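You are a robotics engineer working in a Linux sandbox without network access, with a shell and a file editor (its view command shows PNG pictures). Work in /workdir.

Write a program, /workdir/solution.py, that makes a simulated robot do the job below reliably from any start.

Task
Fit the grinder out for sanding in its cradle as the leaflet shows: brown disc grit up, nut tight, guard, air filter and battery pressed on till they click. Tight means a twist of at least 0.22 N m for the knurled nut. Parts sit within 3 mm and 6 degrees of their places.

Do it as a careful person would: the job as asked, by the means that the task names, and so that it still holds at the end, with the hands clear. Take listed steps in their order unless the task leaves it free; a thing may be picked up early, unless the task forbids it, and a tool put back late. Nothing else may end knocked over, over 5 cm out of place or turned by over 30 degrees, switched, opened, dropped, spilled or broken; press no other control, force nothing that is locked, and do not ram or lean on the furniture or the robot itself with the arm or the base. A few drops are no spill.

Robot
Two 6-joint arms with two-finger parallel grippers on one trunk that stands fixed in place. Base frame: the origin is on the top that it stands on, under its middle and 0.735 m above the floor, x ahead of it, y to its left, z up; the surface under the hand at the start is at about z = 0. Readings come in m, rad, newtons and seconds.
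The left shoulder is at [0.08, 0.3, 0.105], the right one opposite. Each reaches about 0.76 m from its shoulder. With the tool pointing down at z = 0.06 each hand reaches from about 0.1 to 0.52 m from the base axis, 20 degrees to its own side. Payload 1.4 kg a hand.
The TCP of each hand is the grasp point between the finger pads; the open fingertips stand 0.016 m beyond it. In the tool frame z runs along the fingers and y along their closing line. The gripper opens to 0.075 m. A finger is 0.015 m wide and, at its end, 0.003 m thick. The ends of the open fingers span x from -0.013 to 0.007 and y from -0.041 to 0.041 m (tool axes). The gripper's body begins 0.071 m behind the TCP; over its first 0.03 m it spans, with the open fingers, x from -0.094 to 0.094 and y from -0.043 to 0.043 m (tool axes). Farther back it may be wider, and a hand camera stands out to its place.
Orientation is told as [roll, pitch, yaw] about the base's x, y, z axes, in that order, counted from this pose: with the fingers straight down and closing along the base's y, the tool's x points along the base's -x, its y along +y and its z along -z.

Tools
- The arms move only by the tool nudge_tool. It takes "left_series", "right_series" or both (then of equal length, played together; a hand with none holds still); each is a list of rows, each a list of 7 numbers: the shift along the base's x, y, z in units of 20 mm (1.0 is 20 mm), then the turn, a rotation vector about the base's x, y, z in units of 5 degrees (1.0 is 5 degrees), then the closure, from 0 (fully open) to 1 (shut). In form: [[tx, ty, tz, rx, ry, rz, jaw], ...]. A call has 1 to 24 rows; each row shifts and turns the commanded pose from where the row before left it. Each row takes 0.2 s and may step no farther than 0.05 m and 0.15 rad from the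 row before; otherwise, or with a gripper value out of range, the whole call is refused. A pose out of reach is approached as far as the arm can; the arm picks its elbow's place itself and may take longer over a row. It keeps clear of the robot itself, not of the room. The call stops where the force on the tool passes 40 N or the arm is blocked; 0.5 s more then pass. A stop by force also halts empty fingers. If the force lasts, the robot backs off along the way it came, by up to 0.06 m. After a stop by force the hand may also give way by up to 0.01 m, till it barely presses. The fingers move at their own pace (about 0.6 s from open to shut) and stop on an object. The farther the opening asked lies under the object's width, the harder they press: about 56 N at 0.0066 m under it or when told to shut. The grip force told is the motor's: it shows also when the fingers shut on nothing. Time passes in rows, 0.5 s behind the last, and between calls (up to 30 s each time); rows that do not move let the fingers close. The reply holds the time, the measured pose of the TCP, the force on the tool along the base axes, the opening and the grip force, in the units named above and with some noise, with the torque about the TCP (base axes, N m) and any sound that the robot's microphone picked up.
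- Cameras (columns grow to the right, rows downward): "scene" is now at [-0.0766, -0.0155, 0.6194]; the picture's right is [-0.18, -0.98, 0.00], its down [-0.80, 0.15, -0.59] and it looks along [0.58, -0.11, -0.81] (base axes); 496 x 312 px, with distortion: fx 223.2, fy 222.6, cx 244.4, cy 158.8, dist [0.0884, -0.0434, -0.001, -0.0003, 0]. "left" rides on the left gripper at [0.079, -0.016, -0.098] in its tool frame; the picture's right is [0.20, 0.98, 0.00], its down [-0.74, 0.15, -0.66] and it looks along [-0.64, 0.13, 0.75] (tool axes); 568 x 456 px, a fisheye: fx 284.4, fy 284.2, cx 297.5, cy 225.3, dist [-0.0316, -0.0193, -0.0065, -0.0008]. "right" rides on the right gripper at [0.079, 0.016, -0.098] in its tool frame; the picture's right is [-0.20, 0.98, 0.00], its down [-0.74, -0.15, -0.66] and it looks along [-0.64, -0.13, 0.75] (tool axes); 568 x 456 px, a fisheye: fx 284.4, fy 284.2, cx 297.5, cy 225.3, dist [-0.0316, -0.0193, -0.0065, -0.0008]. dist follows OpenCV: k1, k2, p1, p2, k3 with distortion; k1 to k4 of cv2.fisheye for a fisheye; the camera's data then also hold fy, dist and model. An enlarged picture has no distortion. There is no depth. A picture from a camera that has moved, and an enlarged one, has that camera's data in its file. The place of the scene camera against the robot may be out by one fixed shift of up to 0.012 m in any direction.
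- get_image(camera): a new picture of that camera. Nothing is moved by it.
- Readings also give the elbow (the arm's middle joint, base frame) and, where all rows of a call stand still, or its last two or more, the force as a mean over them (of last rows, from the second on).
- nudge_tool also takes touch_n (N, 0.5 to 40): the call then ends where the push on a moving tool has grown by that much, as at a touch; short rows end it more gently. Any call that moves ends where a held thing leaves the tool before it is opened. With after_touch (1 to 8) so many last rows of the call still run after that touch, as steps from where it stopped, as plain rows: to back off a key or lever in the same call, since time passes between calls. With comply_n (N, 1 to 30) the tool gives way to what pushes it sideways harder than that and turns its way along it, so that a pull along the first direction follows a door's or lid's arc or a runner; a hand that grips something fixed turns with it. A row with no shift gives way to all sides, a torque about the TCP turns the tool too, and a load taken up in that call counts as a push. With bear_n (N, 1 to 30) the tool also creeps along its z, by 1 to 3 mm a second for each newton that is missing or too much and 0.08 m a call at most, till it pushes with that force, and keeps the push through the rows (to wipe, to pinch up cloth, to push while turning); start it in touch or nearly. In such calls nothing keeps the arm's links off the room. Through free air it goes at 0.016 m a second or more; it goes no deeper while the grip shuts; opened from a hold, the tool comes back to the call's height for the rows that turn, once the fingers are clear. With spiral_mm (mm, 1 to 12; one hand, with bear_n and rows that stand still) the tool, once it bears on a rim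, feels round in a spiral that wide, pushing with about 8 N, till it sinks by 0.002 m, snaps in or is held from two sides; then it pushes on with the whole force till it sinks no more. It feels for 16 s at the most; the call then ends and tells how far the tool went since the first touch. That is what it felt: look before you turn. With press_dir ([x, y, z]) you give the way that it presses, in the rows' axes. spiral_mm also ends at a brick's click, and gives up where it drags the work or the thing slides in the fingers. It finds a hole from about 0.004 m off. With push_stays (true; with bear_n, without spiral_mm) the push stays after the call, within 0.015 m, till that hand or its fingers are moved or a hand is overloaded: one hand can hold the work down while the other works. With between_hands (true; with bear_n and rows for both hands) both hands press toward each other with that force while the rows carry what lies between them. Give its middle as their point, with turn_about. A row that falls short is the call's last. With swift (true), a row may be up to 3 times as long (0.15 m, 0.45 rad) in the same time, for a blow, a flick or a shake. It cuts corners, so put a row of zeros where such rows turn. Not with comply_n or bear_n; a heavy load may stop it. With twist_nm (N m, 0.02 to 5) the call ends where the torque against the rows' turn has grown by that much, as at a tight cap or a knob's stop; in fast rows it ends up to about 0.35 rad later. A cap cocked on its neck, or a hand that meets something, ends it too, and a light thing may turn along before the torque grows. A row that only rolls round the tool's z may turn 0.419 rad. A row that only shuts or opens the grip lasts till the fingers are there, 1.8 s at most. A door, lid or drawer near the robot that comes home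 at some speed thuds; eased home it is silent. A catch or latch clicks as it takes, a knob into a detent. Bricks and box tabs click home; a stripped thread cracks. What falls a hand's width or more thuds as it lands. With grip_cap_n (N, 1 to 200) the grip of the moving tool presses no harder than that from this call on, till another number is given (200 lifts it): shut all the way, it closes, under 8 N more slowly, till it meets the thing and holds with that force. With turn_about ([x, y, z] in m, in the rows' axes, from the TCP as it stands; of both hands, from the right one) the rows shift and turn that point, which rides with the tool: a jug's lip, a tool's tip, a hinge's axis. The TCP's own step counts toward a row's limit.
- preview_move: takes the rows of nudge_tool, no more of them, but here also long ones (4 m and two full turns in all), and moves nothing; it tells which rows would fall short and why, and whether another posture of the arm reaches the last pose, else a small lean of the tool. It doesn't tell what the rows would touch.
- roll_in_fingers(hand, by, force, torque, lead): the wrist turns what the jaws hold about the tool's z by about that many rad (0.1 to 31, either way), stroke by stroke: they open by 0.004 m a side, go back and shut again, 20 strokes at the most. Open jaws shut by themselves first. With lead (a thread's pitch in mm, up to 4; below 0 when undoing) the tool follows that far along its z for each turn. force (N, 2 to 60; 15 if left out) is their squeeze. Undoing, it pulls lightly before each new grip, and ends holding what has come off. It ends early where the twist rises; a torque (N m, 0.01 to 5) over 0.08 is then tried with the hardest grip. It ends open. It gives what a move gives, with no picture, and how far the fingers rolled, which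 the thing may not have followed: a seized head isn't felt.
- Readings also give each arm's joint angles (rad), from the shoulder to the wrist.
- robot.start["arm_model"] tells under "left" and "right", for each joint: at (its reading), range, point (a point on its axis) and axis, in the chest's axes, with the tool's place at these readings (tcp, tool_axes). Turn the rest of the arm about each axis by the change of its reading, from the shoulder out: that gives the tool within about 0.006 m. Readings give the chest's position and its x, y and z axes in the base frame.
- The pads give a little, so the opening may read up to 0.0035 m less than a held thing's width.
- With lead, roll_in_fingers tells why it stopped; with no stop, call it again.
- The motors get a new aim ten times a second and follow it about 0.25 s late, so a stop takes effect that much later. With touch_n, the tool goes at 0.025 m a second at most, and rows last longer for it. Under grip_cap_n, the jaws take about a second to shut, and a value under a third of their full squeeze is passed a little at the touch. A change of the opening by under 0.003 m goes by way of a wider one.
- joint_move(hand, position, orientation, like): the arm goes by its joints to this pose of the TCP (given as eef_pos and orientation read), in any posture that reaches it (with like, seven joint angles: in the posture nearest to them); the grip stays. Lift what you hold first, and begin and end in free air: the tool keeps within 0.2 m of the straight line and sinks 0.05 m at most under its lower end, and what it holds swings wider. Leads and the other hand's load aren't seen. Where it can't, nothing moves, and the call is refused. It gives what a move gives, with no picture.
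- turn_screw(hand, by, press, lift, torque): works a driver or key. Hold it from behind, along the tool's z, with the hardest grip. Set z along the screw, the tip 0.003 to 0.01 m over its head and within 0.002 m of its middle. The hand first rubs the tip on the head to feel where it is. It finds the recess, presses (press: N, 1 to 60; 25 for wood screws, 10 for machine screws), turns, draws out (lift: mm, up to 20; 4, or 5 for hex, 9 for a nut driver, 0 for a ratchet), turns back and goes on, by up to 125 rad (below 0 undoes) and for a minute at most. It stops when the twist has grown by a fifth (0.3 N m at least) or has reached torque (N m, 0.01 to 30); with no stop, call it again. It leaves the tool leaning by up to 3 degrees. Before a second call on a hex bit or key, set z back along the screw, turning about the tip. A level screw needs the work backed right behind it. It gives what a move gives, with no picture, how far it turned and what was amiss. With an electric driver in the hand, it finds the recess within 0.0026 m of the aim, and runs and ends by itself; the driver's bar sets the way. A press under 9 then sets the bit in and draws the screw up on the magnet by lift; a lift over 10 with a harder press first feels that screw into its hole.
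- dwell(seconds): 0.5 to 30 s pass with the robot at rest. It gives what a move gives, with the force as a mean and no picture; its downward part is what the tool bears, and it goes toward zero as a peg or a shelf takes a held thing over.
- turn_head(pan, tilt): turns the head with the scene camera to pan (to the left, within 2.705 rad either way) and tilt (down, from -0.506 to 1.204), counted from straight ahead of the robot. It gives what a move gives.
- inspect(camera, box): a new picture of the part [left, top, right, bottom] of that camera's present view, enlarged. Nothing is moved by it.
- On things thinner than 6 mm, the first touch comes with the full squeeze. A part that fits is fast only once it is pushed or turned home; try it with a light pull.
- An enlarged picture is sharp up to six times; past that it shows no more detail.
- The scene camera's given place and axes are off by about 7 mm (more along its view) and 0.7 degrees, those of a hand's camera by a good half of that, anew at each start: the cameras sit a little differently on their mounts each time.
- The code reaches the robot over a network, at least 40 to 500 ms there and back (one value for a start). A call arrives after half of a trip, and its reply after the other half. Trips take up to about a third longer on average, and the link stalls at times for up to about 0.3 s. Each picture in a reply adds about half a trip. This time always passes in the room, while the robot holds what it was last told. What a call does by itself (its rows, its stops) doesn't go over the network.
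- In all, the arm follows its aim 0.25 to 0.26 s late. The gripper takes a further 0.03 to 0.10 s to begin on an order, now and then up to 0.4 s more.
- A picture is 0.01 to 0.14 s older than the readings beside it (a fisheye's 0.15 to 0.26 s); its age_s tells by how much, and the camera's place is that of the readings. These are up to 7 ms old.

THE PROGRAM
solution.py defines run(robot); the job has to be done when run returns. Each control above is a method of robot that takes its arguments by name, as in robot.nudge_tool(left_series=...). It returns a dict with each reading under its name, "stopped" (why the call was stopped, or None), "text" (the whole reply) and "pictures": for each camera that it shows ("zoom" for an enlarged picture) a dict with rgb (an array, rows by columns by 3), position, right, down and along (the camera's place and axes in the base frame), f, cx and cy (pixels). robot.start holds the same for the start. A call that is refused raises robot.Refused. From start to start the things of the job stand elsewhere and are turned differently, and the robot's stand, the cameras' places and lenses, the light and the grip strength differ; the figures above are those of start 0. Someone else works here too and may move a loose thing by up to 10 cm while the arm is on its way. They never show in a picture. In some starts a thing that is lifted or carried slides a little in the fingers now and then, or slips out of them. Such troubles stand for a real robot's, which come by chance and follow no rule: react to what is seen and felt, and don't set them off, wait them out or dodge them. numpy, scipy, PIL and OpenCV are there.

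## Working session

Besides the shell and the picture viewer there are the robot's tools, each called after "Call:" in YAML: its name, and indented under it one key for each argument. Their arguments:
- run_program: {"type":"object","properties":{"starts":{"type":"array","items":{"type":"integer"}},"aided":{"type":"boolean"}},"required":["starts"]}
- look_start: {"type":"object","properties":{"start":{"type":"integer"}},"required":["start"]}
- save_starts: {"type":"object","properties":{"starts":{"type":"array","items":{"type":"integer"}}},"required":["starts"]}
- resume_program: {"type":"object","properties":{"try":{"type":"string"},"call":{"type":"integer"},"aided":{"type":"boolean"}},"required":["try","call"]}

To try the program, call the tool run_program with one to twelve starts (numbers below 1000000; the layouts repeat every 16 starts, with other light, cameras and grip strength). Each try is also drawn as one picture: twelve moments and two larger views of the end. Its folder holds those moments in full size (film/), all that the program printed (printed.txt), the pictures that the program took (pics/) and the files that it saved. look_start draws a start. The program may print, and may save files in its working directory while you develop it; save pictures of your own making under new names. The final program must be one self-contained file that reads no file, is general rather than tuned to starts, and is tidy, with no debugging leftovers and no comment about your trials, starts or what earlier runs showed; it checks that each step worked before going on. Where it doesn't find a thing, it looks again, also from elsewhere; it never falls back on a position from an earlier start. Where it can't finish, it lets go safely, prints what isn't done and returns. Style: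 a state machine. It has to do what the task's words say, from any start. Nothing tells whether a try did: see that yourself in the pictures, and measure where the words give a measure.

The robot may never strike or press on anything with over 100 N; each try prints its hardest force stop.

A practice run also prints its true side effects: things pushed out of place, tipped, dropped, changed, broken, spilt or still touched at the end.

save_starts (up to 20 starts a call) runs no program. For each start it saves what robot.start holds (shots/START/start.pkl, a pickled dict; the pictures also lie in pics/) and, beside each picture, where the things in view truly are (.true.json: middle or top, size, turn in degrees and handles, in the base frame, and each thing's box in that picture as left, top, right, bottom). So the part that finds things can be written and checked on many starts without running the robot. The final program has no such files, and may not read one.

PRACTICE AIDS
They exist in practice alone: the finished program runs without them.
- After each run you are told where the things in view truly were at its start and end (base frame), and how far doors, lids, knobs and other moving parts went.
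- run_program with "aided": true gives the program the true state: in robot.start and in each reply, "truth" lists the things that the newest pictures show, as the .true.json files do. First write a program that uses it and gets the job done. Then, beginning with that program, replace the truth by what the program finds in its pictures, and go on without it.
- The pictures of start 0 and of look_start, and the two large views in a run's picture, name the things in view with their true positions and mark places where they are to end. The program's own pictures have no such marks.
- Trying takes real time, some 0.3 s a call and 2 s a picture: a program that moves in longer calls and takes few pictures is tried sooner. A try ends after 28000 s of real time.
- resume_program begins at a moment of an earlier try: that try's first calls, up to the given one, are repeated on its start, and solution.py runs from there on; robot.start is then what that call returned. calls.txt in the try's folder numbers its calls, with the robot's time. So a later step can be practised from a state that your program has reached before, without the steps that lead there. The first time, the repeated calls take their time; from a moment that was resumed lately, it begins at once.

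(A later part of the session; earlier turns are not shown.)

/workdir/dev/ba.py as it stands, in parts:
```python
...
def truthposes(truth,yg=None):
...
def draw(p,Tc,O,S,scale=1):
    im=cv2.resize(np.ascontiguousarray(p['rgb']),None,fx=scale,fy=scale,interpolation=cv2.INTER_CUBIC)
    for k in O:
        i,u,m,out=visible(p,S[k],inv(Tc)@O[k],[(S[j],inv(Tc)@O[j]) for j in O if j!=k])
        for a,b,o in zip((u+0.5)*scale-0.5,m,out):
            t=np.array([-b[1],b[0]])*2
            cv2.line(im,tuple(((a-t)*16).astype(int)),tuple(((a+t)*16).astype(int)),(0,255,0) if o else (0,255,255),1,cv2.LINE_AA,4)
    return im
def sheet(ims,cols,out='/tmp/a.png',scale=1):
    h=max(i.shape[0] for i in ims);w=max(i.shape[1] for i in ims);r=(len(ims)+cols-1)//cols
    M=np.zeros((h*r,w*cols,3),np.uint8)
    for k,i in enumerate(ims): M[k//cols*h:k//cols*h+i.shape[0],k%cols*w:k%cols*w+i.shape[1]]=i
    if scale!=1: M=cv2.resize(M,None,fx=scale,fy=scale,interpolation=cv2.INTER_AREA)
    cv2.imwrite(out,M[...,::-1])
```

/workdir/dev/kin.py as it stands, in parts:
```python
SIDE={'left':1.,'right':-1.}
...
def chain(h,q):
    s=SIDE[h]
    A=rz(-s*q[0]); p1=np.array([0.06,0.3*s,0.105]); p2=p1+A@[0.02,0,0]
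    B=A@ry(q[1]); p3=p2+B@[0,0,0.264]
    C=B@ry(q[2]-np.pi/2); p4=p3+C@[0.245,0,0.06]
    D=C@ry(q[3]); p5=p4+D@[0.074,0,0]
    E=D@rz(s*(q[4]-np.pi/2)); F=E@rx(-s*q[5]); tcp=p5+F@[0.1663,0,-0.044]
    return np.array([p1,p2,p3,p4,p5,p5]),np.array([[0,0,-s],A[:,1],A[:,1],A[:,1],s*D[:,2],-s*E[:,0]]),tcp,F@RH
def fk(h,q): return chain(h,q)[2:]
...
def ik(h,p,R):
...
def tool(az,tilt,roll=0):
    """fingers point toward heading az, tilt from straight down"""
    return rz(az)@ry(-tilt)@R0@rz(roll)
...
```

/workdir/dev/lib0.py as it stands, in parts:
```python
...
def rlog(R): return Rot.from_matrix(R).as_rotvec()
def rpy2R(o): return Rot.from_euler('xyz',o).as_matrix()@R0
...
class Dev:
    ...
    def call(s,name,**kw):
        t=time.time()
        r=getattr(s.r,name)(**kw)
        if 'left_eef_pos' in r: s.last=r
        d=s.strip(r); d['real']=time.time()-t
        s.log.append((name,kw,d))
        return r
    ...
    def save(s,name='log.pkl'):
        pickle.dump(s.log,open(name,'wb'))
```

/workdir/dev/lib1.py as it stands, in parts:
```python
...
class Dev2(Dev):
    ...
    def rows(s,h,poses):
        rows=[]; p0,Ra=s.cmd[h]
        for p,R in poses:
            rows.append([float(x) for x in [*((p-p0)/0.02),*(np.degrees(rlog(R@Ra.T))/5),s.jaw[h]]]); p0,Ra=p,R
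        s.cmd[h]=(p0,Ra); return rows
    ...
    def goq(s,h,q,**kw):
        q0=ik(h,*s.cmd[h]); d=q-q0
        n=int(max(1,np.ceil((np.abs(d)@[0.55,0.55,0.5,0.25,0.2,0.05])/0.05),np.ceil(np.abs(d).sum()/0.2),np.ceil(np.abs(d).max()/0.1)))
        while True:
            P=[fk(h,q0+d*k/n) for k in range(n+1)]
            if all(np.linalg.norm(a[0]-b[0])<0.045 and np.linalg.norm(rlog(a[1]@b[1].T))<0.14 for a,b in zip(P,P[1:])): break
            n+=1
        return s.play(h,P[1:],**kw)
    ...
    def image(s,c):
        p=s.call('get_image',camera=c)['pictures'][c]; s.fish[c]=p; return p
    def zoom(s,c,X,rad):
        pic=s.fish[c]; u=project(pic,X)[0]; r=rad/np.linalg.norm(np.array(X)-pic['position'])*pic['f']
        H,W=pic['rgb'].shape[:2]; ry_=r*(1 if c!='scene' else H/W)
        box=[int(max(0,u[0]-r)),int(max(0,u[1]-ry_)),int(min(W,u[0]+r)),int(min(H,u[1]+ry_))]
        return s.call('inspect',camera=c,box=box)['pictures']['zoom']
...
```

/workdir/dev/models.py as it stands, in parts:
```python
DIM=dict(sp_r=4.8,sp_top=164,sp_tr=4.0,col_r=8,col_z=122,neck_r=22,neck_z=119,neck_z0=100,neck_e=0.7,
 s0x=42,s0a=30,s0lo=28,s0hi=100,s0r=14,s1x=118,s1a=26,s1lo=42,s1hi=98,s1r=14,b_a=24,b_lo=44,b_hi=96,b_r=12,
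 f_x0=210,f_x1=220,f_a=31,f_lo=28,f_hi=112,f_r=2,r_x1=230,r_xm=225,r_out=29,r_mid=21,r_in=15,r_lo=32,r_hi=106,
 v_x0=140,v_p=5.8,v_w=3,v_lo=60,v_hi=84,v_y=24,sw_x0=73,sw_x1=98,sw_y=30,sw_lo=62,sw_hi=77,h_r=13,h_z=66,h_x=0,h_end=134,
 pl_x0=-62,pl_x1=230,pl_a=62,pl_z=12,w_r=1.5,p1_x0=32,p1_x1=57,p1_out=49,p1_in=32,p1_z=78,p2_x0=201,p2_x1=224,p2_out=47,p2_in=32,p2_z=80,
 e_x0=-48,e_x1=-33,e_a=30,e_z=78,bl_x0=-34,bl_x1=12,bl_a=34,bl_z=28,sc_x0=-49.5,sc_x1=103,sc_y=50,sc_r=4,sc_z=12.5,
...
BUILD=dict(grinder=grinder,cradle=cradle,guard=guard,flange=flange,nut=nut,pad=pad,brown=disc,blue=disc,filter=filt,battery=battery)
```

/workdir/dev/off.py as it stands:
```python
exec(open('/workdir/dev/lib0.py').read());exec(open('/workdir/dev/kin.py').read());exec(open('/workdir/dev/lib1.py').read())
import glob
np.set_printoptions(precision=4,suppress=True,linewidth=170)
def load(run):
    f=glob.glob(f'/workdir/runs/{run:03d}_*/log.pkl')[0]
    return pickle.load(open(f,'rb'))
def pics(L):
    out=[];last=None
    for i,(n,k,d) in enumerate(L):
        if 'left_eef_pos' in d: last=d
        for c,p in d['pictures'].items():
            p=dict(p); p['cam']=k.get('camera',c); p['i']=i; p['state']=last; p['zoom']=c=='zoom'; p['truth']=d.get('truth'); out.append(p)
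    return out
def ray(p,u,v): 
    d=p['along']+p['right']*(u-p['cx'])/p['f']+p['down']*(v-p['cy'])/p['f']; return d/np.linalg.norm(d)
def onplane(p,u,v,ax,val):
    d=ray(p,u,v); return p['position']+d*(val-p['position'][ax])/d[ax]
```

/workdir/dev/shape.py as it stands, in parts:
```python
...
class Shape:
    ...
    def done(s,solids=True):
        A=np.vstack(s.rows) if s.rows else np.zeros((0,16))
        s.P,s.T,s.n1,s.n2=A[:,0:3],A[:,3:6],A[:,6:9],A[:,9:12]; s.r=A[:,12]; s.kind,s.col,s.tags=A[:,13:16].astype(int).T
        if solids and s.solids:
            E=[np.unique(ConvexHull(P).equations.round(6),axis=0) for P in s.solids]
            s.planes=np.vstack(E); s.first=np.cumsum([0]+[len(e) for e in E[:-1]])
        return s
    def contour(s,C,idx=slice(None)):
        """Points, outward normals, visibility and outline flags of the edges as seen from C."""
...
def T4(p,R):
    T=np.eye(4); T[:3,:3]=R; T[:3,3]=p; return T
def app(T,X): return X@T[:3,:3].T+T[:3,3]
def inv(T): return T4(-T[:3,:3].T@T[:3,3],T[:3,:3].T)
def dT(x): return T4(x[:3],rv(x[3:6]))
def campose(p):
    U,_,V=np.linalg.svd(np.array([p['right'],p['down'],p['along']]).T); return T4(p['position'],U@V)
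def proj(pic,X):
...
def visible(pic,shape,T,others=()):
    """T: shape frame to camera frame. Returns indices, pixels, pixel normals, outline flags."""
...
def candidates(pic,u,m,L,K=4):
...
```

View /tmp/a.png

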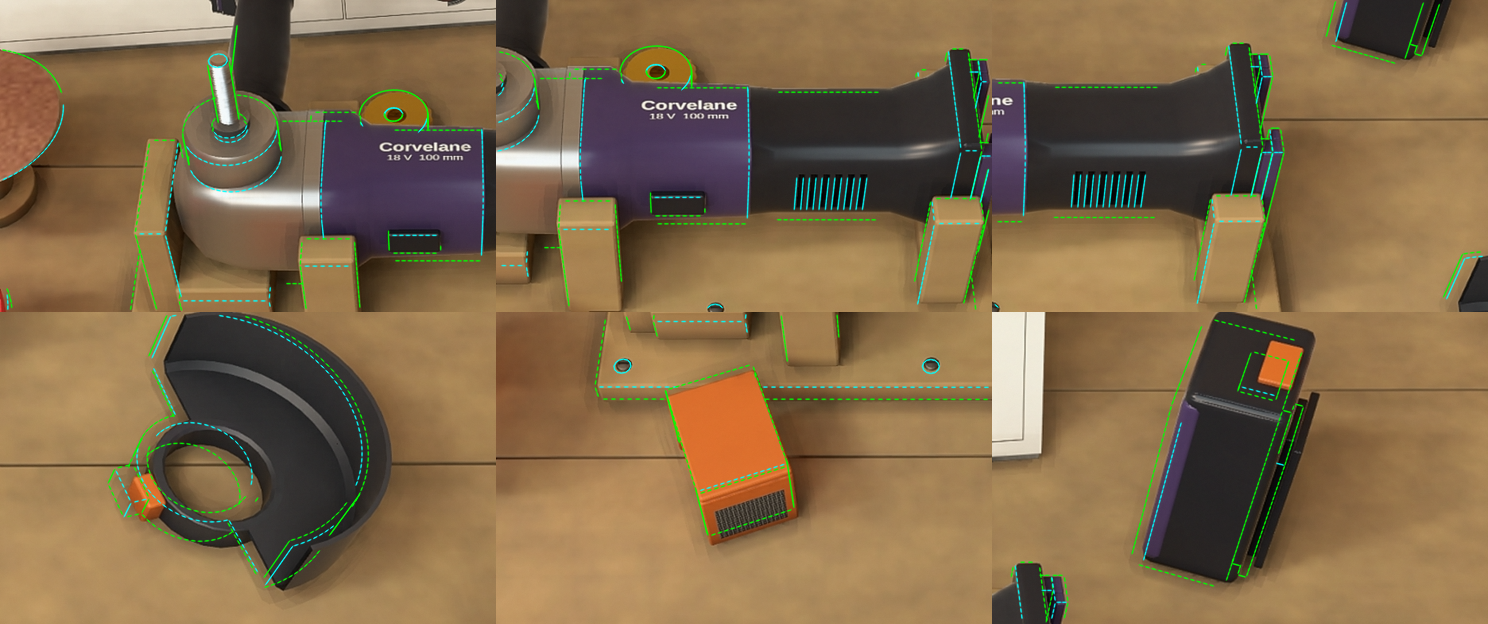

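View /tmp/b.png

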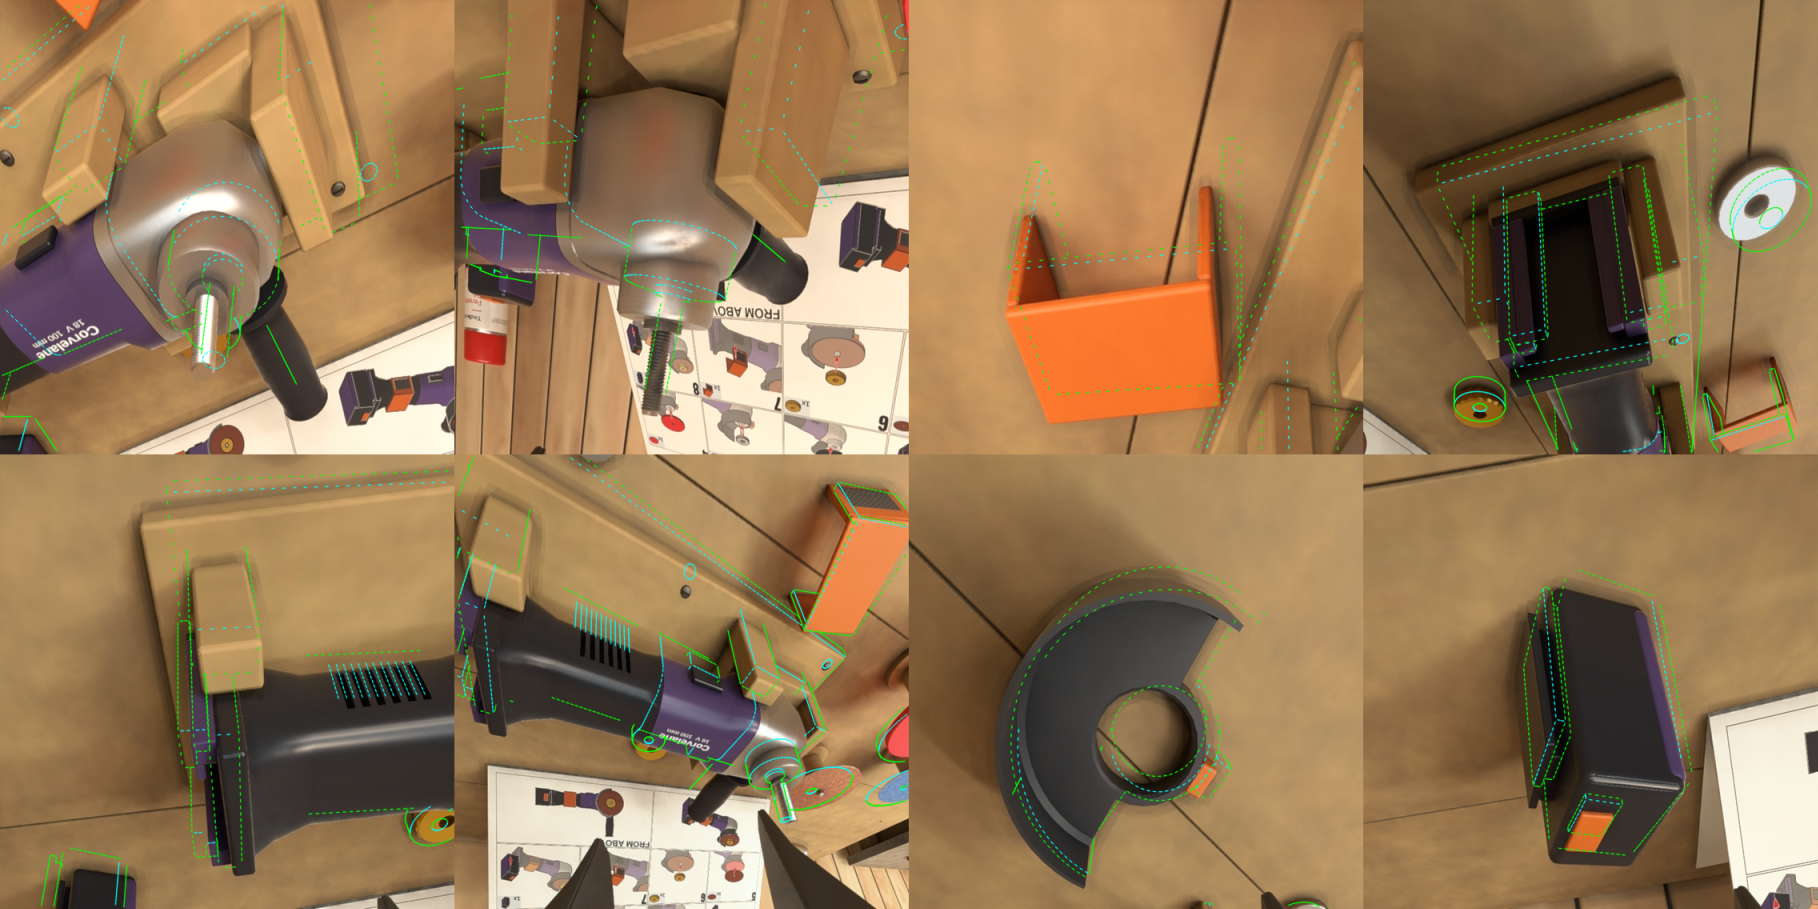

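```bash
cd /workdir; cat > dev/fit.py <<'E'
def logimg(pic):
    if 'img' not in pic: pic['img']=np.log(cv2.GaussianBlur(pic['rgb'].astype(np.float32),(0,0),0.8)+25)
    return pic['img']
def edge_maps(pic,blur):
    """For 8 directions, how much more edge there is near each pixel than in its surroundings."""
    if 'grad' not in pic:
        I=logimg(pic); gx,gy=cv2.Sobel(I,cv2.CV_32F,1,0)/4,cv2.Sobel(I,cv2.CV_32F,0,1)/4
        def dot(a,b): return 5*(a*b).mean(2)-4*a.mean(2)*b.mean(2)
        xx,xy,yy=dot(gx,gx),dot(gx,gy),dot(gy,gy); e=xx+yy; ang=0.5*np.arctan2(2*xy,xx-yy); w=e/(e+0.1**2)
        pic['grad']=[(w*np.cos(ang-k*np.pi/8)**12).astype(np.float32) for k in range(8)]
    out=[]
    for g in pic['grad']:
        a=np.sqrt(cv2.GaussianBlur(g,(0,0),blur)*blur/2+0.01); out.append(a-0.8*cv2.blur(a,(int(blur*6+9),)*2))
    return np.array(out)
def twist_jacobian(pic,Xc):
    u=proj(pic,Xc); G=np.stack([(proj(pic,Xc+e*1e-5)-u)/1e-5 for e in np.eye(3)],2)
    return np.concatenate([G,np.cross(Xc[:,None],G)],2)
def twist(A,B):
    D=A@inv(B); W=D[:3,:3]; return np.array([*D[:3,3],(W[2,1]-W[1,2])/2,(W[0,2]-W[2,0])/2,(W[1,0]-W[0,1])/2])
def coarse(pic,u,m,J,cov,rng,rounds=5,n=500):
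    """Cross-entropy search for the step that lays the edges best on the picture."""
    k=rng.permutation(len(u))[:350]; u,m,J=u[k],m[k],J[k]; ori=np.round(np.arctan2(m[:,1],m[:,0])/np.pi*8).astype(int)%8
    H,W=pic['rgb'].shape[:2]; mean=np.zeros(len(cov)); C=cov.copy(); P=np.linalg.pinv(cov)
    for r in range(rounds):
        spread=np.sqrt(np.einsum('nai,ij,naj->n',J,C,J).mean()/2); M=edge_maps(pic,float(np.clip(spread/4,1.5,7)))
        X=rng.multivariate_normal(mean,C,n*(3 if r==0 else 1),method='eigh'); X[0]=mean
        U=u+np.einsum('nai,ki->kna',J,X)
        sc=M[ori,np.clip(U[...,1]+.5,0,H-1).astype(int),np.clip(U[...,0]+.5,0,W-1).astype(int)].mean(1)-0.002*((X@P)*X).sum(1)
        best=X[np.argsort(-sc)[:n//20]]; mean=best[:8].mean(0); C=np.cov(best.T)+0.15*C
    return best[0]
def assign(res,w,sig):
    p=w*np.exp(-0.5*(res/sig[:,None])**2); tot=p.sum(1); wt=tot/(tot+0.15)
    return (p*res).sum(1)/(tot+1e-12),wt
E
cat >> dev/ba.py <<'E'
exec(open('/workdir/dev/fit.py').read())
rng=np.random.default_rng(0)
def build(k,dim,solids=True,cnt={}):
    global COUNTS
    COUNTS=cnt.setdefault(k,{'n':[]}); COUNTS['k']=0
    s=BUILD[k](NS(**dim)).done(solids); COUNTS=None; return s
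def lin(p,Tc,O,S,k,others=True):
    Ti=inv(Tc); T=Ti@O[k]
    i,u,m,out=visible(p,S[k],T,[(S[j],Ti@O[j]) for j in O if j!=k and np.linalg.norm(O[j][:3,3]-O[k][:3,3])<0.4])
    X=S[k].contour(inv(T)[:3,3],i)[0]; Xc=app(T,X)
    return i,u,m,out,Xc,T
def fingermask(p,u):
    if p['cam']=='scene' or p['zoom']: return np.ones(len(u),bool)
    return u[:,1]<195
def coarse_view(p,Tc,O,S,keys=None,sd=(0.003,0.03)):
    U=[];M=[];Js=[]
    for k in keys or O:
        i,u,m,out,Xc,T=lin(p,Tc,O,S,k); ok=fingermask(p,u); U.append(u[ok]);M.append(m[ok]);Js.append(twist_jacobian(p,Xc[ok]))
    x=coarse(p,np.vstack(U),np.vstack(M),np.vstack(Js),np.diag([sd[0]**2]*3+[sd[1]**2]*3),rng)
    return Tc@inv(dT(x))
def bundle(sets,dim,free,sched,dsd=3.,verbose=True,dim0=None):
    """sets: list of dict(views=[dict(pics,T,T0,sd)],O,O0,osd)"""
    dim0=dim0 or dict(dim)
    for rngmm in sched:
        S={k:build(k,dim) for k in BUILD}; dS={}
        for k in BUILD:
            dS[k]={}
            for n in free:
                s2=build(k,{**dim,n:dim[n]+0.01},False)
                if np.abs(s2.P-S[k].P).max()+np.abs(s2.r-S[k].r).max()>1e-9: dS[k][n]=s2
        nx=len(free); rows=[]; pri=[(np.arange(nx),np.array([dim0[n]-dim[n] for n in free]),np.array([FIXED.get(n,dsd) for n in free]))]
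        for st in sets:
            st['oi']={}
            for k in st['O']:
                st['oi'][k]=nx; pri.append((nx+np.arange(6),twist(inv(st['O'][k])@st['O0'][k],np.eye(4)),np.array(st['osd'].get(k,[6e-4,6e-4,1e-4,1e-3,1e-3,0.01])))); nx+=6
            for v in st['views']:
                v['xi']=nx; pri.append((nx+np.arange(6),twist(inv(v['T'])@v['T0'],np.eye(4)),np.array([0.008]*3+[0.05]*3))); nx+=6
                for p in v['pics']:
                    for k in st['O']:
                        i,u,m,out,Xc,T=lin(p,v['T'],st['O'],S,k); ok=fingermask(p,u); i,u,m,Xc=i[ok],u[ok],m[ok],Xc[ok]
                        if len(i)<5: continue
                        Jt=np.einsum('na,nai->ni',m,twist_jacobian(p,Xc)); R=T[:3,:3]; t=T[:3,3]
                        Ad=np.block([[R,np.cross(t,R.T).T],[np.zeros((3,3)),R]])
                        cols=[*(v['xi']+np.arange(6)),*(st['oi'][k]+np.arange(6))]; J=[-Jt,Jt@Ad]; C=inv(T)[:3,3]
                        for n,s2 in dS[k].items():
                            cols.append(free.index(n)); J.append((((proj(p,app(T,s2.contour(C,i)[0]))-u)*m).sum(1)/0.01)[:,None].clip(-30,30))
                        pxmm=p['f']/np.linalg.norm(Xc,axis=1)/1000; L=int(np.clip(np.median(pxmm)*rngmm*2,3,30))
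                        off,w=candidates(p,u,m,L)
                        rows.append((np.array(cols),np.hstack(J),off,w,pxmm,k,v))
        x=np.zeros(nx)
        for it in range(8):
            H=np.zeros((nx,nx));g=np.zeros(nx); f=0.5**(it/3.5)
            for c,mu,sd in pri: H[c,c]+=1/sd**2; g[c]+=(mu-x[c])/sd**2
            stat={}
            for c,J,off,w,pxmm,k,v in rows:
                sig=np.maximum(pxmm*rngmm*f,0.7); r,wt=assign(off-(J@x[c])[:,None],w,sig); W=wt/(sig*2)**2
                H[np.ix_(c,c)]+=J.T@(J*W[:,None]); g[c]+=J.T@(W*r); stat.setdefault(k,[]).append(wt); stat.setdefault(id(v),[]).append(wt)
            x+=np.linalg.solve(H,g)
        for j,n in enumerate(free): dim[n]+=x[j]
        for st in sets:
            for k in st['O']: st['O'][k]=st['O'][k]@dT(x[st['oi'][k]:][:6])
            for v in st['views']: v['T']=v['T']@dT(x[v['xi']:][:6]); v['q']=np.concatenate(stat[id(v)]).mean() if id(v) in stat else 0
        if verbose: print(rngmm,{k:round(np.concatenate(a).mean(),2) for k,a in stat.items() if isinstance(k,str)},flush=True)
    C=np.linalg.inv(H)
    for st in sets:
        for v in st['views']: v['cov']=C[v['xi']:v['xi']+6,v['xi']:v['xi']+6]
    return dict(zip(free,np.sqrt(np.diag(C))))
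FIXED=dict(sp_top=0.3,pad_r=0.1,d_r=0.1,fl_r=0.2,f_lo=0.3,g_top=0.3,fi_h=0.3,bt_z=0.3,pad_h=0.3,nut_h=0.3,fl_h=0.3,pad_e=.2,fl_e=.2,nut_e=.3,neck_e=.3,fi_e=.3)
def views_of(P):
    V=[]
    for p in P:
        if p['rgb'].mean()<5: continue
        T=campose(p)
        for v in V:
            if v['cam']==p['cam'] and np.abs(v['T0']-T).max()<6e-4 and (p['cam']=='scene' or p['i']-v['pics'][-1]['i']<3): v['pics'].append(p); break
        else: V.append(dict(cam=p['cam'],T0=T,T=T.copy(),pics=[p]))
    return V
E
cat > /tmp/t.py <<'E'
exec(open('/workdir/dev/ba.py').read())
L=load(4);P=[p for p in pics(L) if p['i']>0];O=truthposes(L[0][2]['truth'])
dim=dict(DIM); dim.update(g_lx1=33,g_lx0=26,g_R=61,g_Ri=59,s0hi=102,s0a=32,s1lo=46,b_lo=47,ba_h=99)
for k in ['guard','battery']: O[k]=O[k].copy()
O['guard']=O['guard']@dT(np.array([0.006,0,0,0,0,0]));O['battery']=O['battery']@dT(np.array([-0.004,0,0,0,0,0]))
S={k:build(k,dim) for k in BUILD}
V=views_of(P)
for v in V:
    if v['cam']=='scene': v['T'][:3,3]+=[-0.011,-0.009,0]
    else:
        v['T']=coarse_view(v['pics'][0],v['T'],O,S); v['T']=coarse_view(v['pics'][-1],v['T'],O,S,sd=(0.002,0.01))
st=dict(views=V,O=O,O0={k:T.copy() for k,T in O.items()},osd={k:[.005,.001,1e-4,1e-3,1e-3,0.01] for k in('guard','battery')})
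bundle([st],dim,[],[3,2])
sd=bundle([st],dim,list(dim),[3,2.5,2,1.5,1,0.7])
print({k:round(float(v),1) for k,v in dim.items()})
for v in V: print(v['cam'],v['pics'][0]['i'],round(v['q'],2),((v['T'][:3,3]-v['T0'][:3,3])*1000).round(1),np.degrees(rlog(v['T'][:3,:3]@v['T0'][:3,:3].T)).round(2))
for p in P: p.pop('img',0);p.pop('grad',0)
pickle.dump((st,dim),open('/tmp/st4.pkl','wb'))
S={k:build(k,dim) for k in BUILD}
sheet([draw(v['pics'][-1],v['T'],O,S) for v in [V[k] for k in(1,3,6,7,8,9,11,12,15,16,17,18)]],4,'/tmp/b.png',0.85)
E
time python3 /tmp/t.py
```

```text
3 {'grinder': np.float64(0.63), 'cradle': np.float64(0.57), 'guard': np.float64(0.65), 'flange': np.float64(0.59), 'nut': np.float64(0.57), 'pad': np.float64(0.78), 'brown': np.float64(0.73), 'blue': np.float64(0.81), 'filter': np.float64(0.71), 'battery': np.float64(0.69)}
2 {'grinder': np.float64(0.58), 'cradle': np.float64(0.53), 'guard': np.float64(0.6), 'flange': np.float64(0.66), 'nut': np.float64(0.59), 'pad': np.float64(0.75), 'brown': np.float64(0.72), 'blue': np.float64(0.82), 'filter': np.float64(0.69), 'battery': np.float64(0.66)}
3 {'grinder': np.float64(0.71), 'cradle': np.float64(0.67), 'guard': np.float64(0.79), 'flange': np.float64(0.72), 'nut': np.float64(0.77), 'pad': np.float64(0.81), 'brown': np.float64(0.78), 'blue': np.float64(0.83), 'filter': np.float64(0.77), 'battery': np.float64(0.78)}
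2.5 {'grinder': np.float64(0.73), 'cradle': np.float64(0.66), 'guard': np.float64(0.79), 'flange': np.float64(0.72), 'nut': np.float64(0.78), 'pad': np.float64(0.8), 'brown': np.float64(0.78), 'blue': np.float64(0.83), 'filter': np.float64(0.75), 'battery': np.float64(0.75)}
2 {'grinder': np.float64(0.72), 'cradle': np.float64(0.66), 'guard': np.float64(0.77), 'flange': np.float64(0.71), 'nut': np.float64(0.76), 'pad': np.float64(0.78), 'brown': np.float64(0.77), 'blue': np.float64(0.83), 'filter': np.float64(0.74), 'battery': np.float64(0.75)}
1.5 {'grinder': np.float64(0.7), 'cradle': np.float64(0.64), 'guard': np.float64(0.76), 'flange': np.float64(0.7), 'nut': np.float64(0.76), 'pad': np.float64(0.77), 'brown': np.float64(0.76), 'blue': np.float64(0.83), 'filter': np.float64(0.73), 'battery': np.float64(0.74)}
1 {'grinder': np.float64(0.7), 'cradle': np.float64(0.63), 'guard': np.float64(0.76), 'flange': np.float64(0.69), 'nut': np.float64(0.76), 'pad': np.float64(0.76), 'brown': np.float64(0.76), 'blue': np.float64(0.83), 'filter': np.float64(0.73), 'battery': np.float64(0.73)}
0.7 {'grinder': np.float64(0.7), 'cradle': np.float64(0.64), 'guard': np.float64(0.76), 'flange': np.float64(0.69), 'nut': np.float64(0.76), 'pad': np.float64(0.76), 'brown': np.float64(0.76), 'blue': np.float64(0.83), 'filter': np.float64(0.73), 'battery': np.float64(0.73)}
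{'sp_r': 4.3, 'sp_top': 163.6, 'sp_tr': 4.7, 'col_r': 8.7, 'col_z': 121.6, 'neck_r': 22.1, 'neck_z': 121.5, 'neck_z0': 98.4, 'neck_e': 1.4, 's0x': 40.3, 's0a': 33.1, 's0lo': 32.6, 's0hi': 104.7, 's0r': 16.0, 's1x': 115.8, 's1a': 28.2, 's1lo': 45.8, 's1hi': 102.4, 's1r': 22.5, 'b_a': 24.3, 'b_lo': 49.3, 'b_hi': 98.7, 'b_r': 15.9, 'f_x0': 206.6, 'f_x1': 216.0, 'f_a': 29.0, 'f_lo': 28.2, 'f_hi': 111.3, 'f_r': 1.1, 'r_x1': 224.5, 'r_xm': 224.4, 'r_out': 29.1, 'r_mid': 20.6, 'r_in': 14.3, 'r_lo': 33.0, 'r_hi': 103.5, 'v_x0': 137.4, 'v_p': 5.5, 'v_w': 2.7, 'v_lo': 60.0, 'v_hi': 84.0, 'v_y': 24.3, 'sw_x0': 70.7, 'sw_x1': 95.0, 'sw_y': 33.0, 'sw_lo': 67.6, 'sw_hi': 80.7, 'h_r': 14.3, 'h_z': 73.3, 'h_x': 2.4, 'h_end': 134.0, 'pl_x0': -59.3, 'pl_x1': 221.7, 'pl_a': 59.9, 'pl_z': 12.2, 'w_r': -0.9, 'p1_x0': 31.1, 'p1_x1': 56.1, 'p1_out': 49.5, 'p1_in': 35.2, 'p1_z': 83.6, 'p2_x0': 197.9, 'p2_x1': 218.9, 'p2_out': 45.5, 'p2_in': 30.7, 'p2_z': 78.2, 'e_x0': -47.3, 'e_x1': -32.8, 'e_a': 28.9, 'e_z': 78.6, 'bl_x0': -32.9, 'bl_x1': 11.4, 'bl_a': 33.8, 'bl_z': 37.6, 'sc_x0': -47.5, 'sc_x1': 101.2, 'sc_y': 48.2, 'sc_r': 3.5, 'sc_z': 14.6, 'g_ri': 22.7, 'g_ro': 28.0, 'g_h': 13.7, 'g_R': 58.1, 'g_Ri': 58.1, 'g_z0': 13.7, 'g_zf': 13.7, 'g_top': 53.3, 'g_span': 90.0, 'g_lx0': 27.5, 'g_lx1': 36.3, 'g_la': 8.1, 'g_lz0': 0.8, 'g_lz1': 13.9, 'g_ch': 53.0, 'fl_r': 19.0, 'fl_h': 7.0, 'fl_hole': 5.3, 'fl_e': 0.4, 'nut_r': 19.6, 'nut_h': 12.3, 'nut_hole': 4.9, 'nut_e': 2.6, 'pad_r': 50.0, 'pad_h': 17.3, 'pad_rim': 11.6, 'pad_hole': 4.6, 'pad_hub': 20.0, 'pad_e': 0.5, 'd_r': 50.2, 'd_hole': 4.5, 'fi_a': 21.0, 'fi_b': 28.6, 'fi_h': 44.1, 'fi_t': 3.9, 'fi_tt': 0.7, 'fi_e': 1.2, 'ba_x0': -16.8, 'ba_x1': 27.4, 'ba_a': 31.3, 'ba_h': 99.2, 'ba_e': 5.7, 'ba_px': 19.5, 't_x0': -24.8, 't_x1': -25.1, 't_a': 20.1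, 't_lo': 5.6, 't_hi': 74.9, 't_s': 19.7, 'bt_x0': -13.2, 'bt_x1': 1.9, 'bt_a': 13.6, 'bt_z': 100.4}
scene 6 0.73 [ -3.1  -1.1 -11.5] [-0.23 -0.13 -0.43]
left 17 0.68 [-7.   6.8  8.5] [ 2.42 -0.32 -1.15]
left 21 0.72 [-9.9 -0.5  4.7] [ 2.87  0.17 -1.44]
left 26 0.65 [-8.5  8.4 -6.4] [ 2.38 -0.65  0.01]
left 30 0.67 [-7.9  4.2 10.6] [ 1.7   0.24 -1.99]
left 34 0.65 [-3.8  6.9 10.6] [ 2.25 -0.36 -1.73]
left 38 0.66 [ 1.3 10.7  9.5] [ 1.89 -1.12 -1.62]
right 47 0.67 [-8.1 -2.6 -3.3] [ 0.88  2.41 -3.04]
right 51 0.69 [-6.2 -0.1 -2.9] [ 1.1   1.76 -3.21]
right 55 0.73 [ 1.   4.2 -1.7] [ 1.14  1.13 -3.25]
right 59 0.72 [ 1.   3.7 -2.6] [ 1.    1.1  -3.19]
right 63 0.75 [-3.1  3.5 -3.5] [ 0.79  1.71 -3.06]
right 67 0.72 [-7.   1.1 -3.7] [ 0.86  0.74 -3.49]
right 71 0.71 [-0.4  3.4 -2. ] [ 1.27  0.14 -3.31]
right 75 0.71 [ 7.5 -1.  -0.8] [ 0.99 -0.08 -3.41]
right 79 0.69 [ 0.6  3.3 -2.2] [ 2.41  0.46 -2.71]
right 84 0.76 [ 5.1  0.8 -4.4] [ 1.62 -0.88 -2.34]
right 88 0.7 [ 2.2  3.6 -2.2] [ 2.53  1.06 -2.4 ]
right 92 0.72 [-5.8  2.7 -2.6] [ 2.18  2.   -2.73]
real	1m25.638s
user	1m34.983s
sys	0m4.768s
```

View /tmp/b.png

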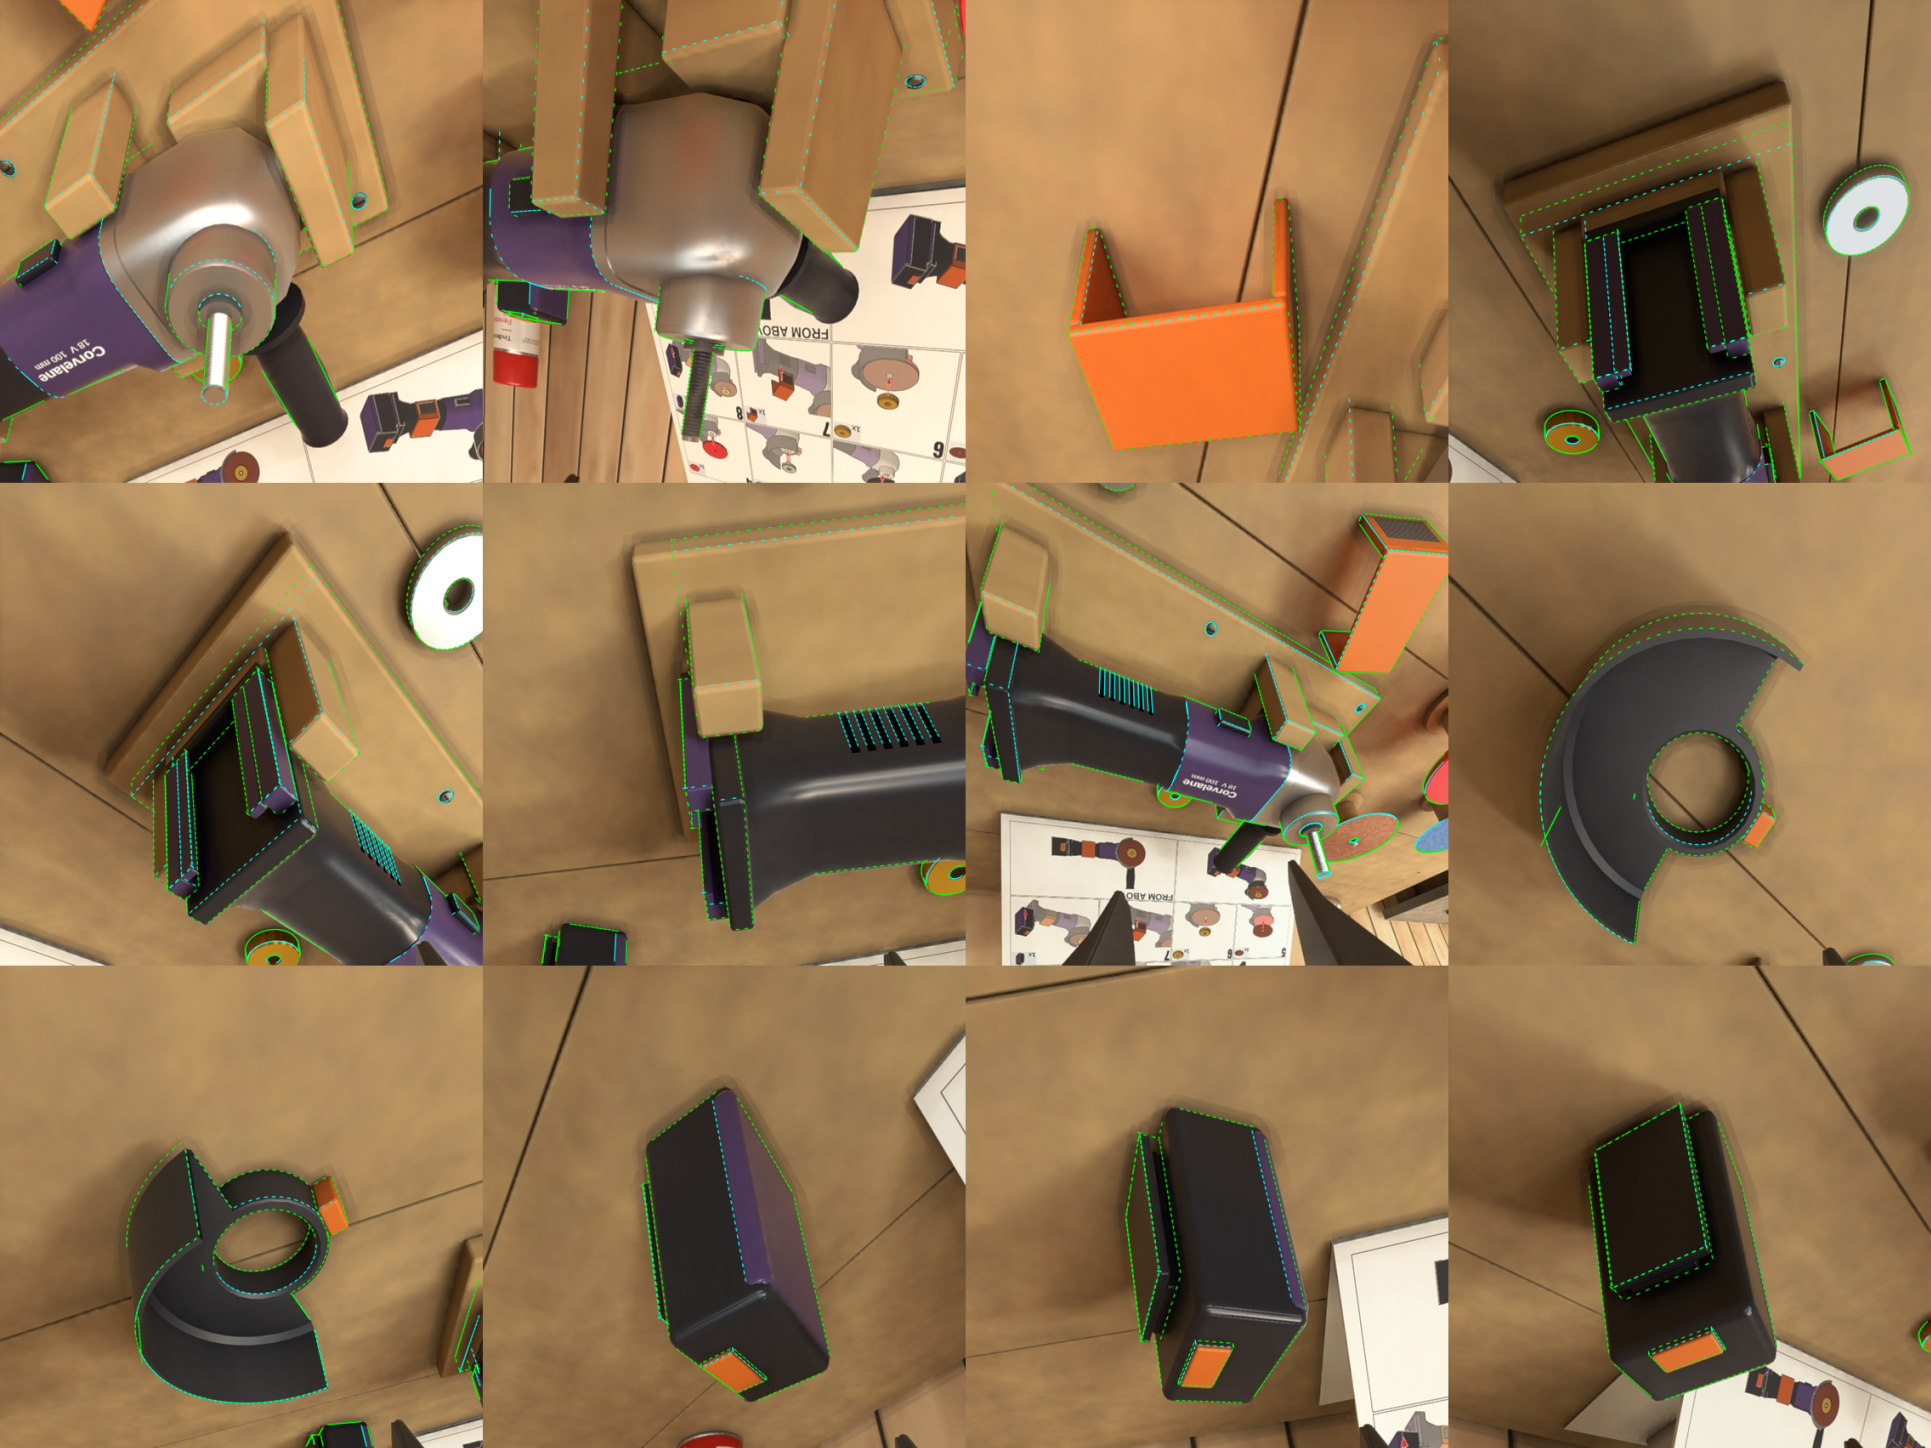

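```bash
cd /workdir
cat > dev/armfit.py <<'E'
from scipy.optimize import least_squares
def mount(h,p):
    s=p['state']; return inv(T4(s[h+'_eef_pos'],rpy2R(s[h+'_orientation'])))@campose(p)
def qread(h,s): return ik(h,s[h+'_eef_pos'],rpy2R(s[h+'_orientation']))
def gravity(h,q):
    P,A,t,R=chain(h,q)
    coms=[((P[1]+P[2])/2,1.2,2),((P[2]+P[3])/2,0.9,3),((P[3]+P[4])/2,0.45,4),(P[4],0.35,5),(t-R@[0.03,0,0.1],0.7,6)]
    return np.array([sum(np.cross(c-P[j],[0,0,-9.81*m])@A[j] for c,m,k in coms if j<k) for j in range(6)])
E
cat > /tmp/t.py <<'E'
exec(open('/workdir/dev/ba.py').read());exec(open('/workdir/dev/armfit.py').read())
st,dim=pickle.load(open('/tmp/st4.pkl','rb'))
for h in SIDE:
    V=[v for v in st['views'] if v['cam']==h]
    M=mount(h,V[0]['pics'][0]); print(h,M.round(4))
    Q=[qread(h,v['pics'][0]['state']) for v in V]
    for flex in(0,1):
        def res(x,show=False):
            r=[]
            for v,q in zip(V,Q):
                T=T4(*fk(h,q+x[:6]+flex*x[12:18]*gravity(h,q)))@M@dT(x[6:12]); e=np.r_[v['T'][:3,3]-T[:3,3],rlog(v['T'][:3,:3]@T[:3,:3].T)]
                if show: print('  ',(e[:3]*1000).round(1),np.degrees(e[3:]).round(2),q.round(2),gravity(h,q).round(1), ((fk(h,q+x[:6]+flex*x[12:18]*gravity(h,q))[0]-fk(h,q)[0])*1000).round(1))
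                r+=[*(e[:3]/5e-4),*(e[3:]/2e-3)]
            return np.r_[r,x[:6]/0.05,x[6:9]/0.003,x[9:12]/0.005,x[12:]/0.02]
        o=least_squares(res,np.zeros(18)); print(flex,o.cost,np.degrees(o.x[:6]).round(2),(o.x[6:9]*1000).round(1),np.degrees(o.x[9:12]).round(2),np.degrees(o.x[12:]).round(2))
        if flex: res(o.x,True)
E
python3 /tmp/t.py
```

```text
left [[ 0.2037 -0.7376 -0.6438  0.0773]
 [ 0.979   0.1526  0.1349 -0.0168]
 [-0.0012 -0.6578  0.7532 -0.0955]
 [ 0.      0.      0.      1.    ]]
0 79.77232178050805 [ 0.34  0.31  0.29  0.22  1.17 -1.85] [ -2.4   4.8 -12.4] [0.21 0.15 0.23] [0. 0. 0. 0. 0. 0.]
1 53.976153996205724 [ 0.4  -0.26 -6.81  1.33  1.09 -1.81] [ -1.8   2.1 -10.8] [0.24 0.25 0.3 ] [-0.    0.16  1.22 -0.71 -0.04  0.01]
   [-0.4  0.6  1.2] [0.16 0.16 0.27] [ 0.59  0.1   1.24  1.33  1.54 -0.08] [0.  5.6 4.8 0.5 0.  0. ] [1.  1.9 0.2]
   [-0.6 -0.8 -0. ] [ 0.31 -0.01  0.01] [0.76 0.1  1.29 1.34 1.91 0.68] [ 0.   5.6  4.9  0.5 -0.1 -0. ] [0.1 2.4 0.4]
   [ 0.8 -0.3 -1.2] [ 0.08 -0.17 -0.27] [ 0.46 -0.94  2.54  0.34  1.35 -0.08] [ 0.  -0.3  6.   1.2  0.  -0. ] [-0.  3. -4.]
   [-0.3 -1.1 -0.7] [-0.4  -0.   -0.12] [ 0.28 -0.23  1.91  1.2   1.5  -0.23] [ 0.   3.3  5.   0.3  0.  -0. ] [-0.9  3.3  1.9]
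   [1.  0.  0.3] [-0.09 -0.03  0.22] [ 0.83 -0.02  1.81  1.11  1.57  0.04] [ 0.   4.9  5.1  0.2  0.  -0. ] [0.6 3.2 0.5]
   [ 0.7 -0.3  0.5] [ 0.19 -0.17  0.05] [ 0.68 -0.14  1.86  1.13  1.24 -0.84] [0.  4.1 5.1 0.3 0.1 0. ] [0.5 2.3 0. ]
right [[-0.2002 -0.7401 -0.642   0.0785]
 [ 0.9797 -0.15   -0.1327  0.016 ]
 [ 0.0019 -0.6556  0.7551 -0.097 ]
 [ 0.      0.      0.      1.    ]]
0 162.61879191690753 [-0.68  0.1  -0.    0.42 -0.6   2.95] [-0.3 -2.8  1.2] [-0.25  0.29  0.3 ] [0. 0. 0. 0. 0. 0.]
1 139.02549871939965 [-0.69 -0.33  1.45  0.08 -0.59  2.95] [-0.1 -2.4  1. ] [-0.15  0.27  0.28] [-0.    0.06 -0.26  0.64 -1.08  0.08]
   [-0.7 -1.5  0.5] [-0.02 -0.01 -0.11] [ 0.31  0.13  1.42  1.38  1.09 -1.2 ] [0.  5.9 4.9 0.3 0.1 0. ] [-2.8 -2.  -0.6]
   [-0.9 -1.5 -0.1] [ 0.13 -0.06 -0.06] [ 0.48  0.13  1.41  1.32  1.38 -0.54] [ 0.   6.   5.   0.3  0.  -0. ] [-2.3 -1.4 -0.9]
   [0.5 0.3 0.3] [-0.22  0.24 -0.11] [0.57 0.13 1.41 1.29 1.69 0.37] [ 0.   6.   5.   0.3 -0.  -0. ] [-0.5 -0.7 -1. ]
   [-0.3  0.2 -0.1] [-0.29  0.08 -0.05] [0.71 0.26 1.26 1.31 1.73 0.5 ] [ 0.   7.   5.   0.3 -0.  -0. ] [ 0.2 -1.  -1.5]
   [-1.5  1.  -1. ] [-0.54 -0.05 -0.24] [0.8  0.17 1.3  1.18 1.64 0.11] [ 0.   6.4  5.1  0.6 -0.   0. ] [-0.7 -1.7 -1.6]
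   [-0.5 -0.6 -0.3] [-0.05 -0.06  0.01] [ 0.39 -0.13  1.87  1.32  1.53 -0.65] [ 0.   3.8  4.8  0.  -0.   0. ] [-2.9 -0.3 -0.6]
   [-0.1 -1.5  0.1] [ 0.21 -0.2   0.19] [ 0.21 -0.12  1.88  1.32  1.58  0.19] [ 0.   3.9  4.8  0.   0.  -0. ] [-0.9  1.2 -0.3]
   [ 1.7 -2.1  0.7] [0.07 0.08 0.05] [ 0.05 -0.19  1.93  1.35  1.63  1.07] [ 0.   3.4  4.8  0.   0.1 -0. ] [1.1 0.4 0. ]
   [ 0.2 -1.8 -0.6] [ 0.24  0.07 -0.06] [ 0.46 -0.81  2.33  1.07  1.82  0.41] [ 0.  -0.4  5.3  0.6 -0.1 -0. ] [-2.   0.8 -0.5]
   [-1.1  1.5 -1.1] [ 0.07 -0.49  0.34] [0.37 0.38 1.17 1.25 2.08 0.96] [ 0.   8.   5.1  0.4 -0.1 -0. ] [ 0.9 -2.5 -2.3]
   [2.8 0.1 0. ] [0.31 0.1  0.3 ] [ 0.14  0.15  1.53  0.88  1.56 -0.02] [0.  6.6 5.5 0.7 0.  0. ] [-1.9 -1.1 -1.4]
   [0.5 0.8 1.2] [ 0.27 -0.2  -0.1 ] [-0.07  0.42  1.12  1.3   1.04 -1.03] [0.  8.2 5.  0.4 0.2 0. ] [-3.2 -1.6 -1.4]
```

```bash
cd /workdir; cat > dev/e3.py <<'E'
def run(robot):
    D=Dev2(robot); d=np.radians
    try:
        home={h:np.array([-0.5,-0.1,1.1,1.2,np.pi/2,0.]) for h in SIDE}
        for h in SIDE:
            q=ik(h,*D.cmd[h]); up=home[h].copy(); up[0]=q[0]; D.goq(h,up)
        D.call('turn_head',pan=0,tilt=0.95); D.image('scene')
        R=tool(d(-20),d(30)); D.goq('left',ik('left',np.array([0.36,0.09,0.12])-R@[0.025,0,0.12],R))
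        R=tool(d(40),d(30)); D.goq('right',ik('right',np.array([0.36,-0.12,0.07])-R@[0.025,0,0.12],R))
        Q={h:ik(h,*D.cmd[h]) for h in SIDE}
        sg=np.array([1,1,-1,1,1,1.])*np.array([0.6,0.6,0.6,1,1,1.5])
        seq=list(range(1,9))+list(range(7,-9,-1))+list(range(-7,5))
        for n,k in enumerate(seq):
            rows={h+'_series':D.rows(h,[fk(h,Q[h]+sg*k*0.006)]) for h in SIDE}
            r=D.call('nudge_tool',**rows)
            D.log[-1][2]['qc']={h:Q[h]+sg*k*0.006 for h in SIDE}
            if n%2: D.image('left'); D.image('right')
        for j in(0,0.45,0.85):
            for h in SIDE: D.jaw[h]=j
            D.call('nudge_tool',**{h+'_series':D.rows(h,[D.cmd[h]]*3) for h in SIDE})
            for h in SIDE: D.image(h); D.call('inspect',camera=h,box=[170,130,430,390])
        for h in SIDE: D.jaw[h]=0
        D.goq('left',np.array([0,-0.1,1.1,1.2,np.pi/2,0.]))
        # the right gripper seen by the scene camera
        for az,roll in((90,0),(90,90),(90,-90)):
            q=ik('right',[0.3,0.0,0.3],tool(d(az),d(60),d(roll))); D.goq('right',q); D.call('dwell',seconds=0.5); D.zoom('scene',np.array([0.3,0,0.3])-tool(d(az),d(60),d(roll))@[0,0,0.08],0.2)
    finally:
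        D.save()
E
cat dev/lib0.py dev/kin.py dev/lib1.py dev/e3.py > solution.py
```

```text
(no output)
```

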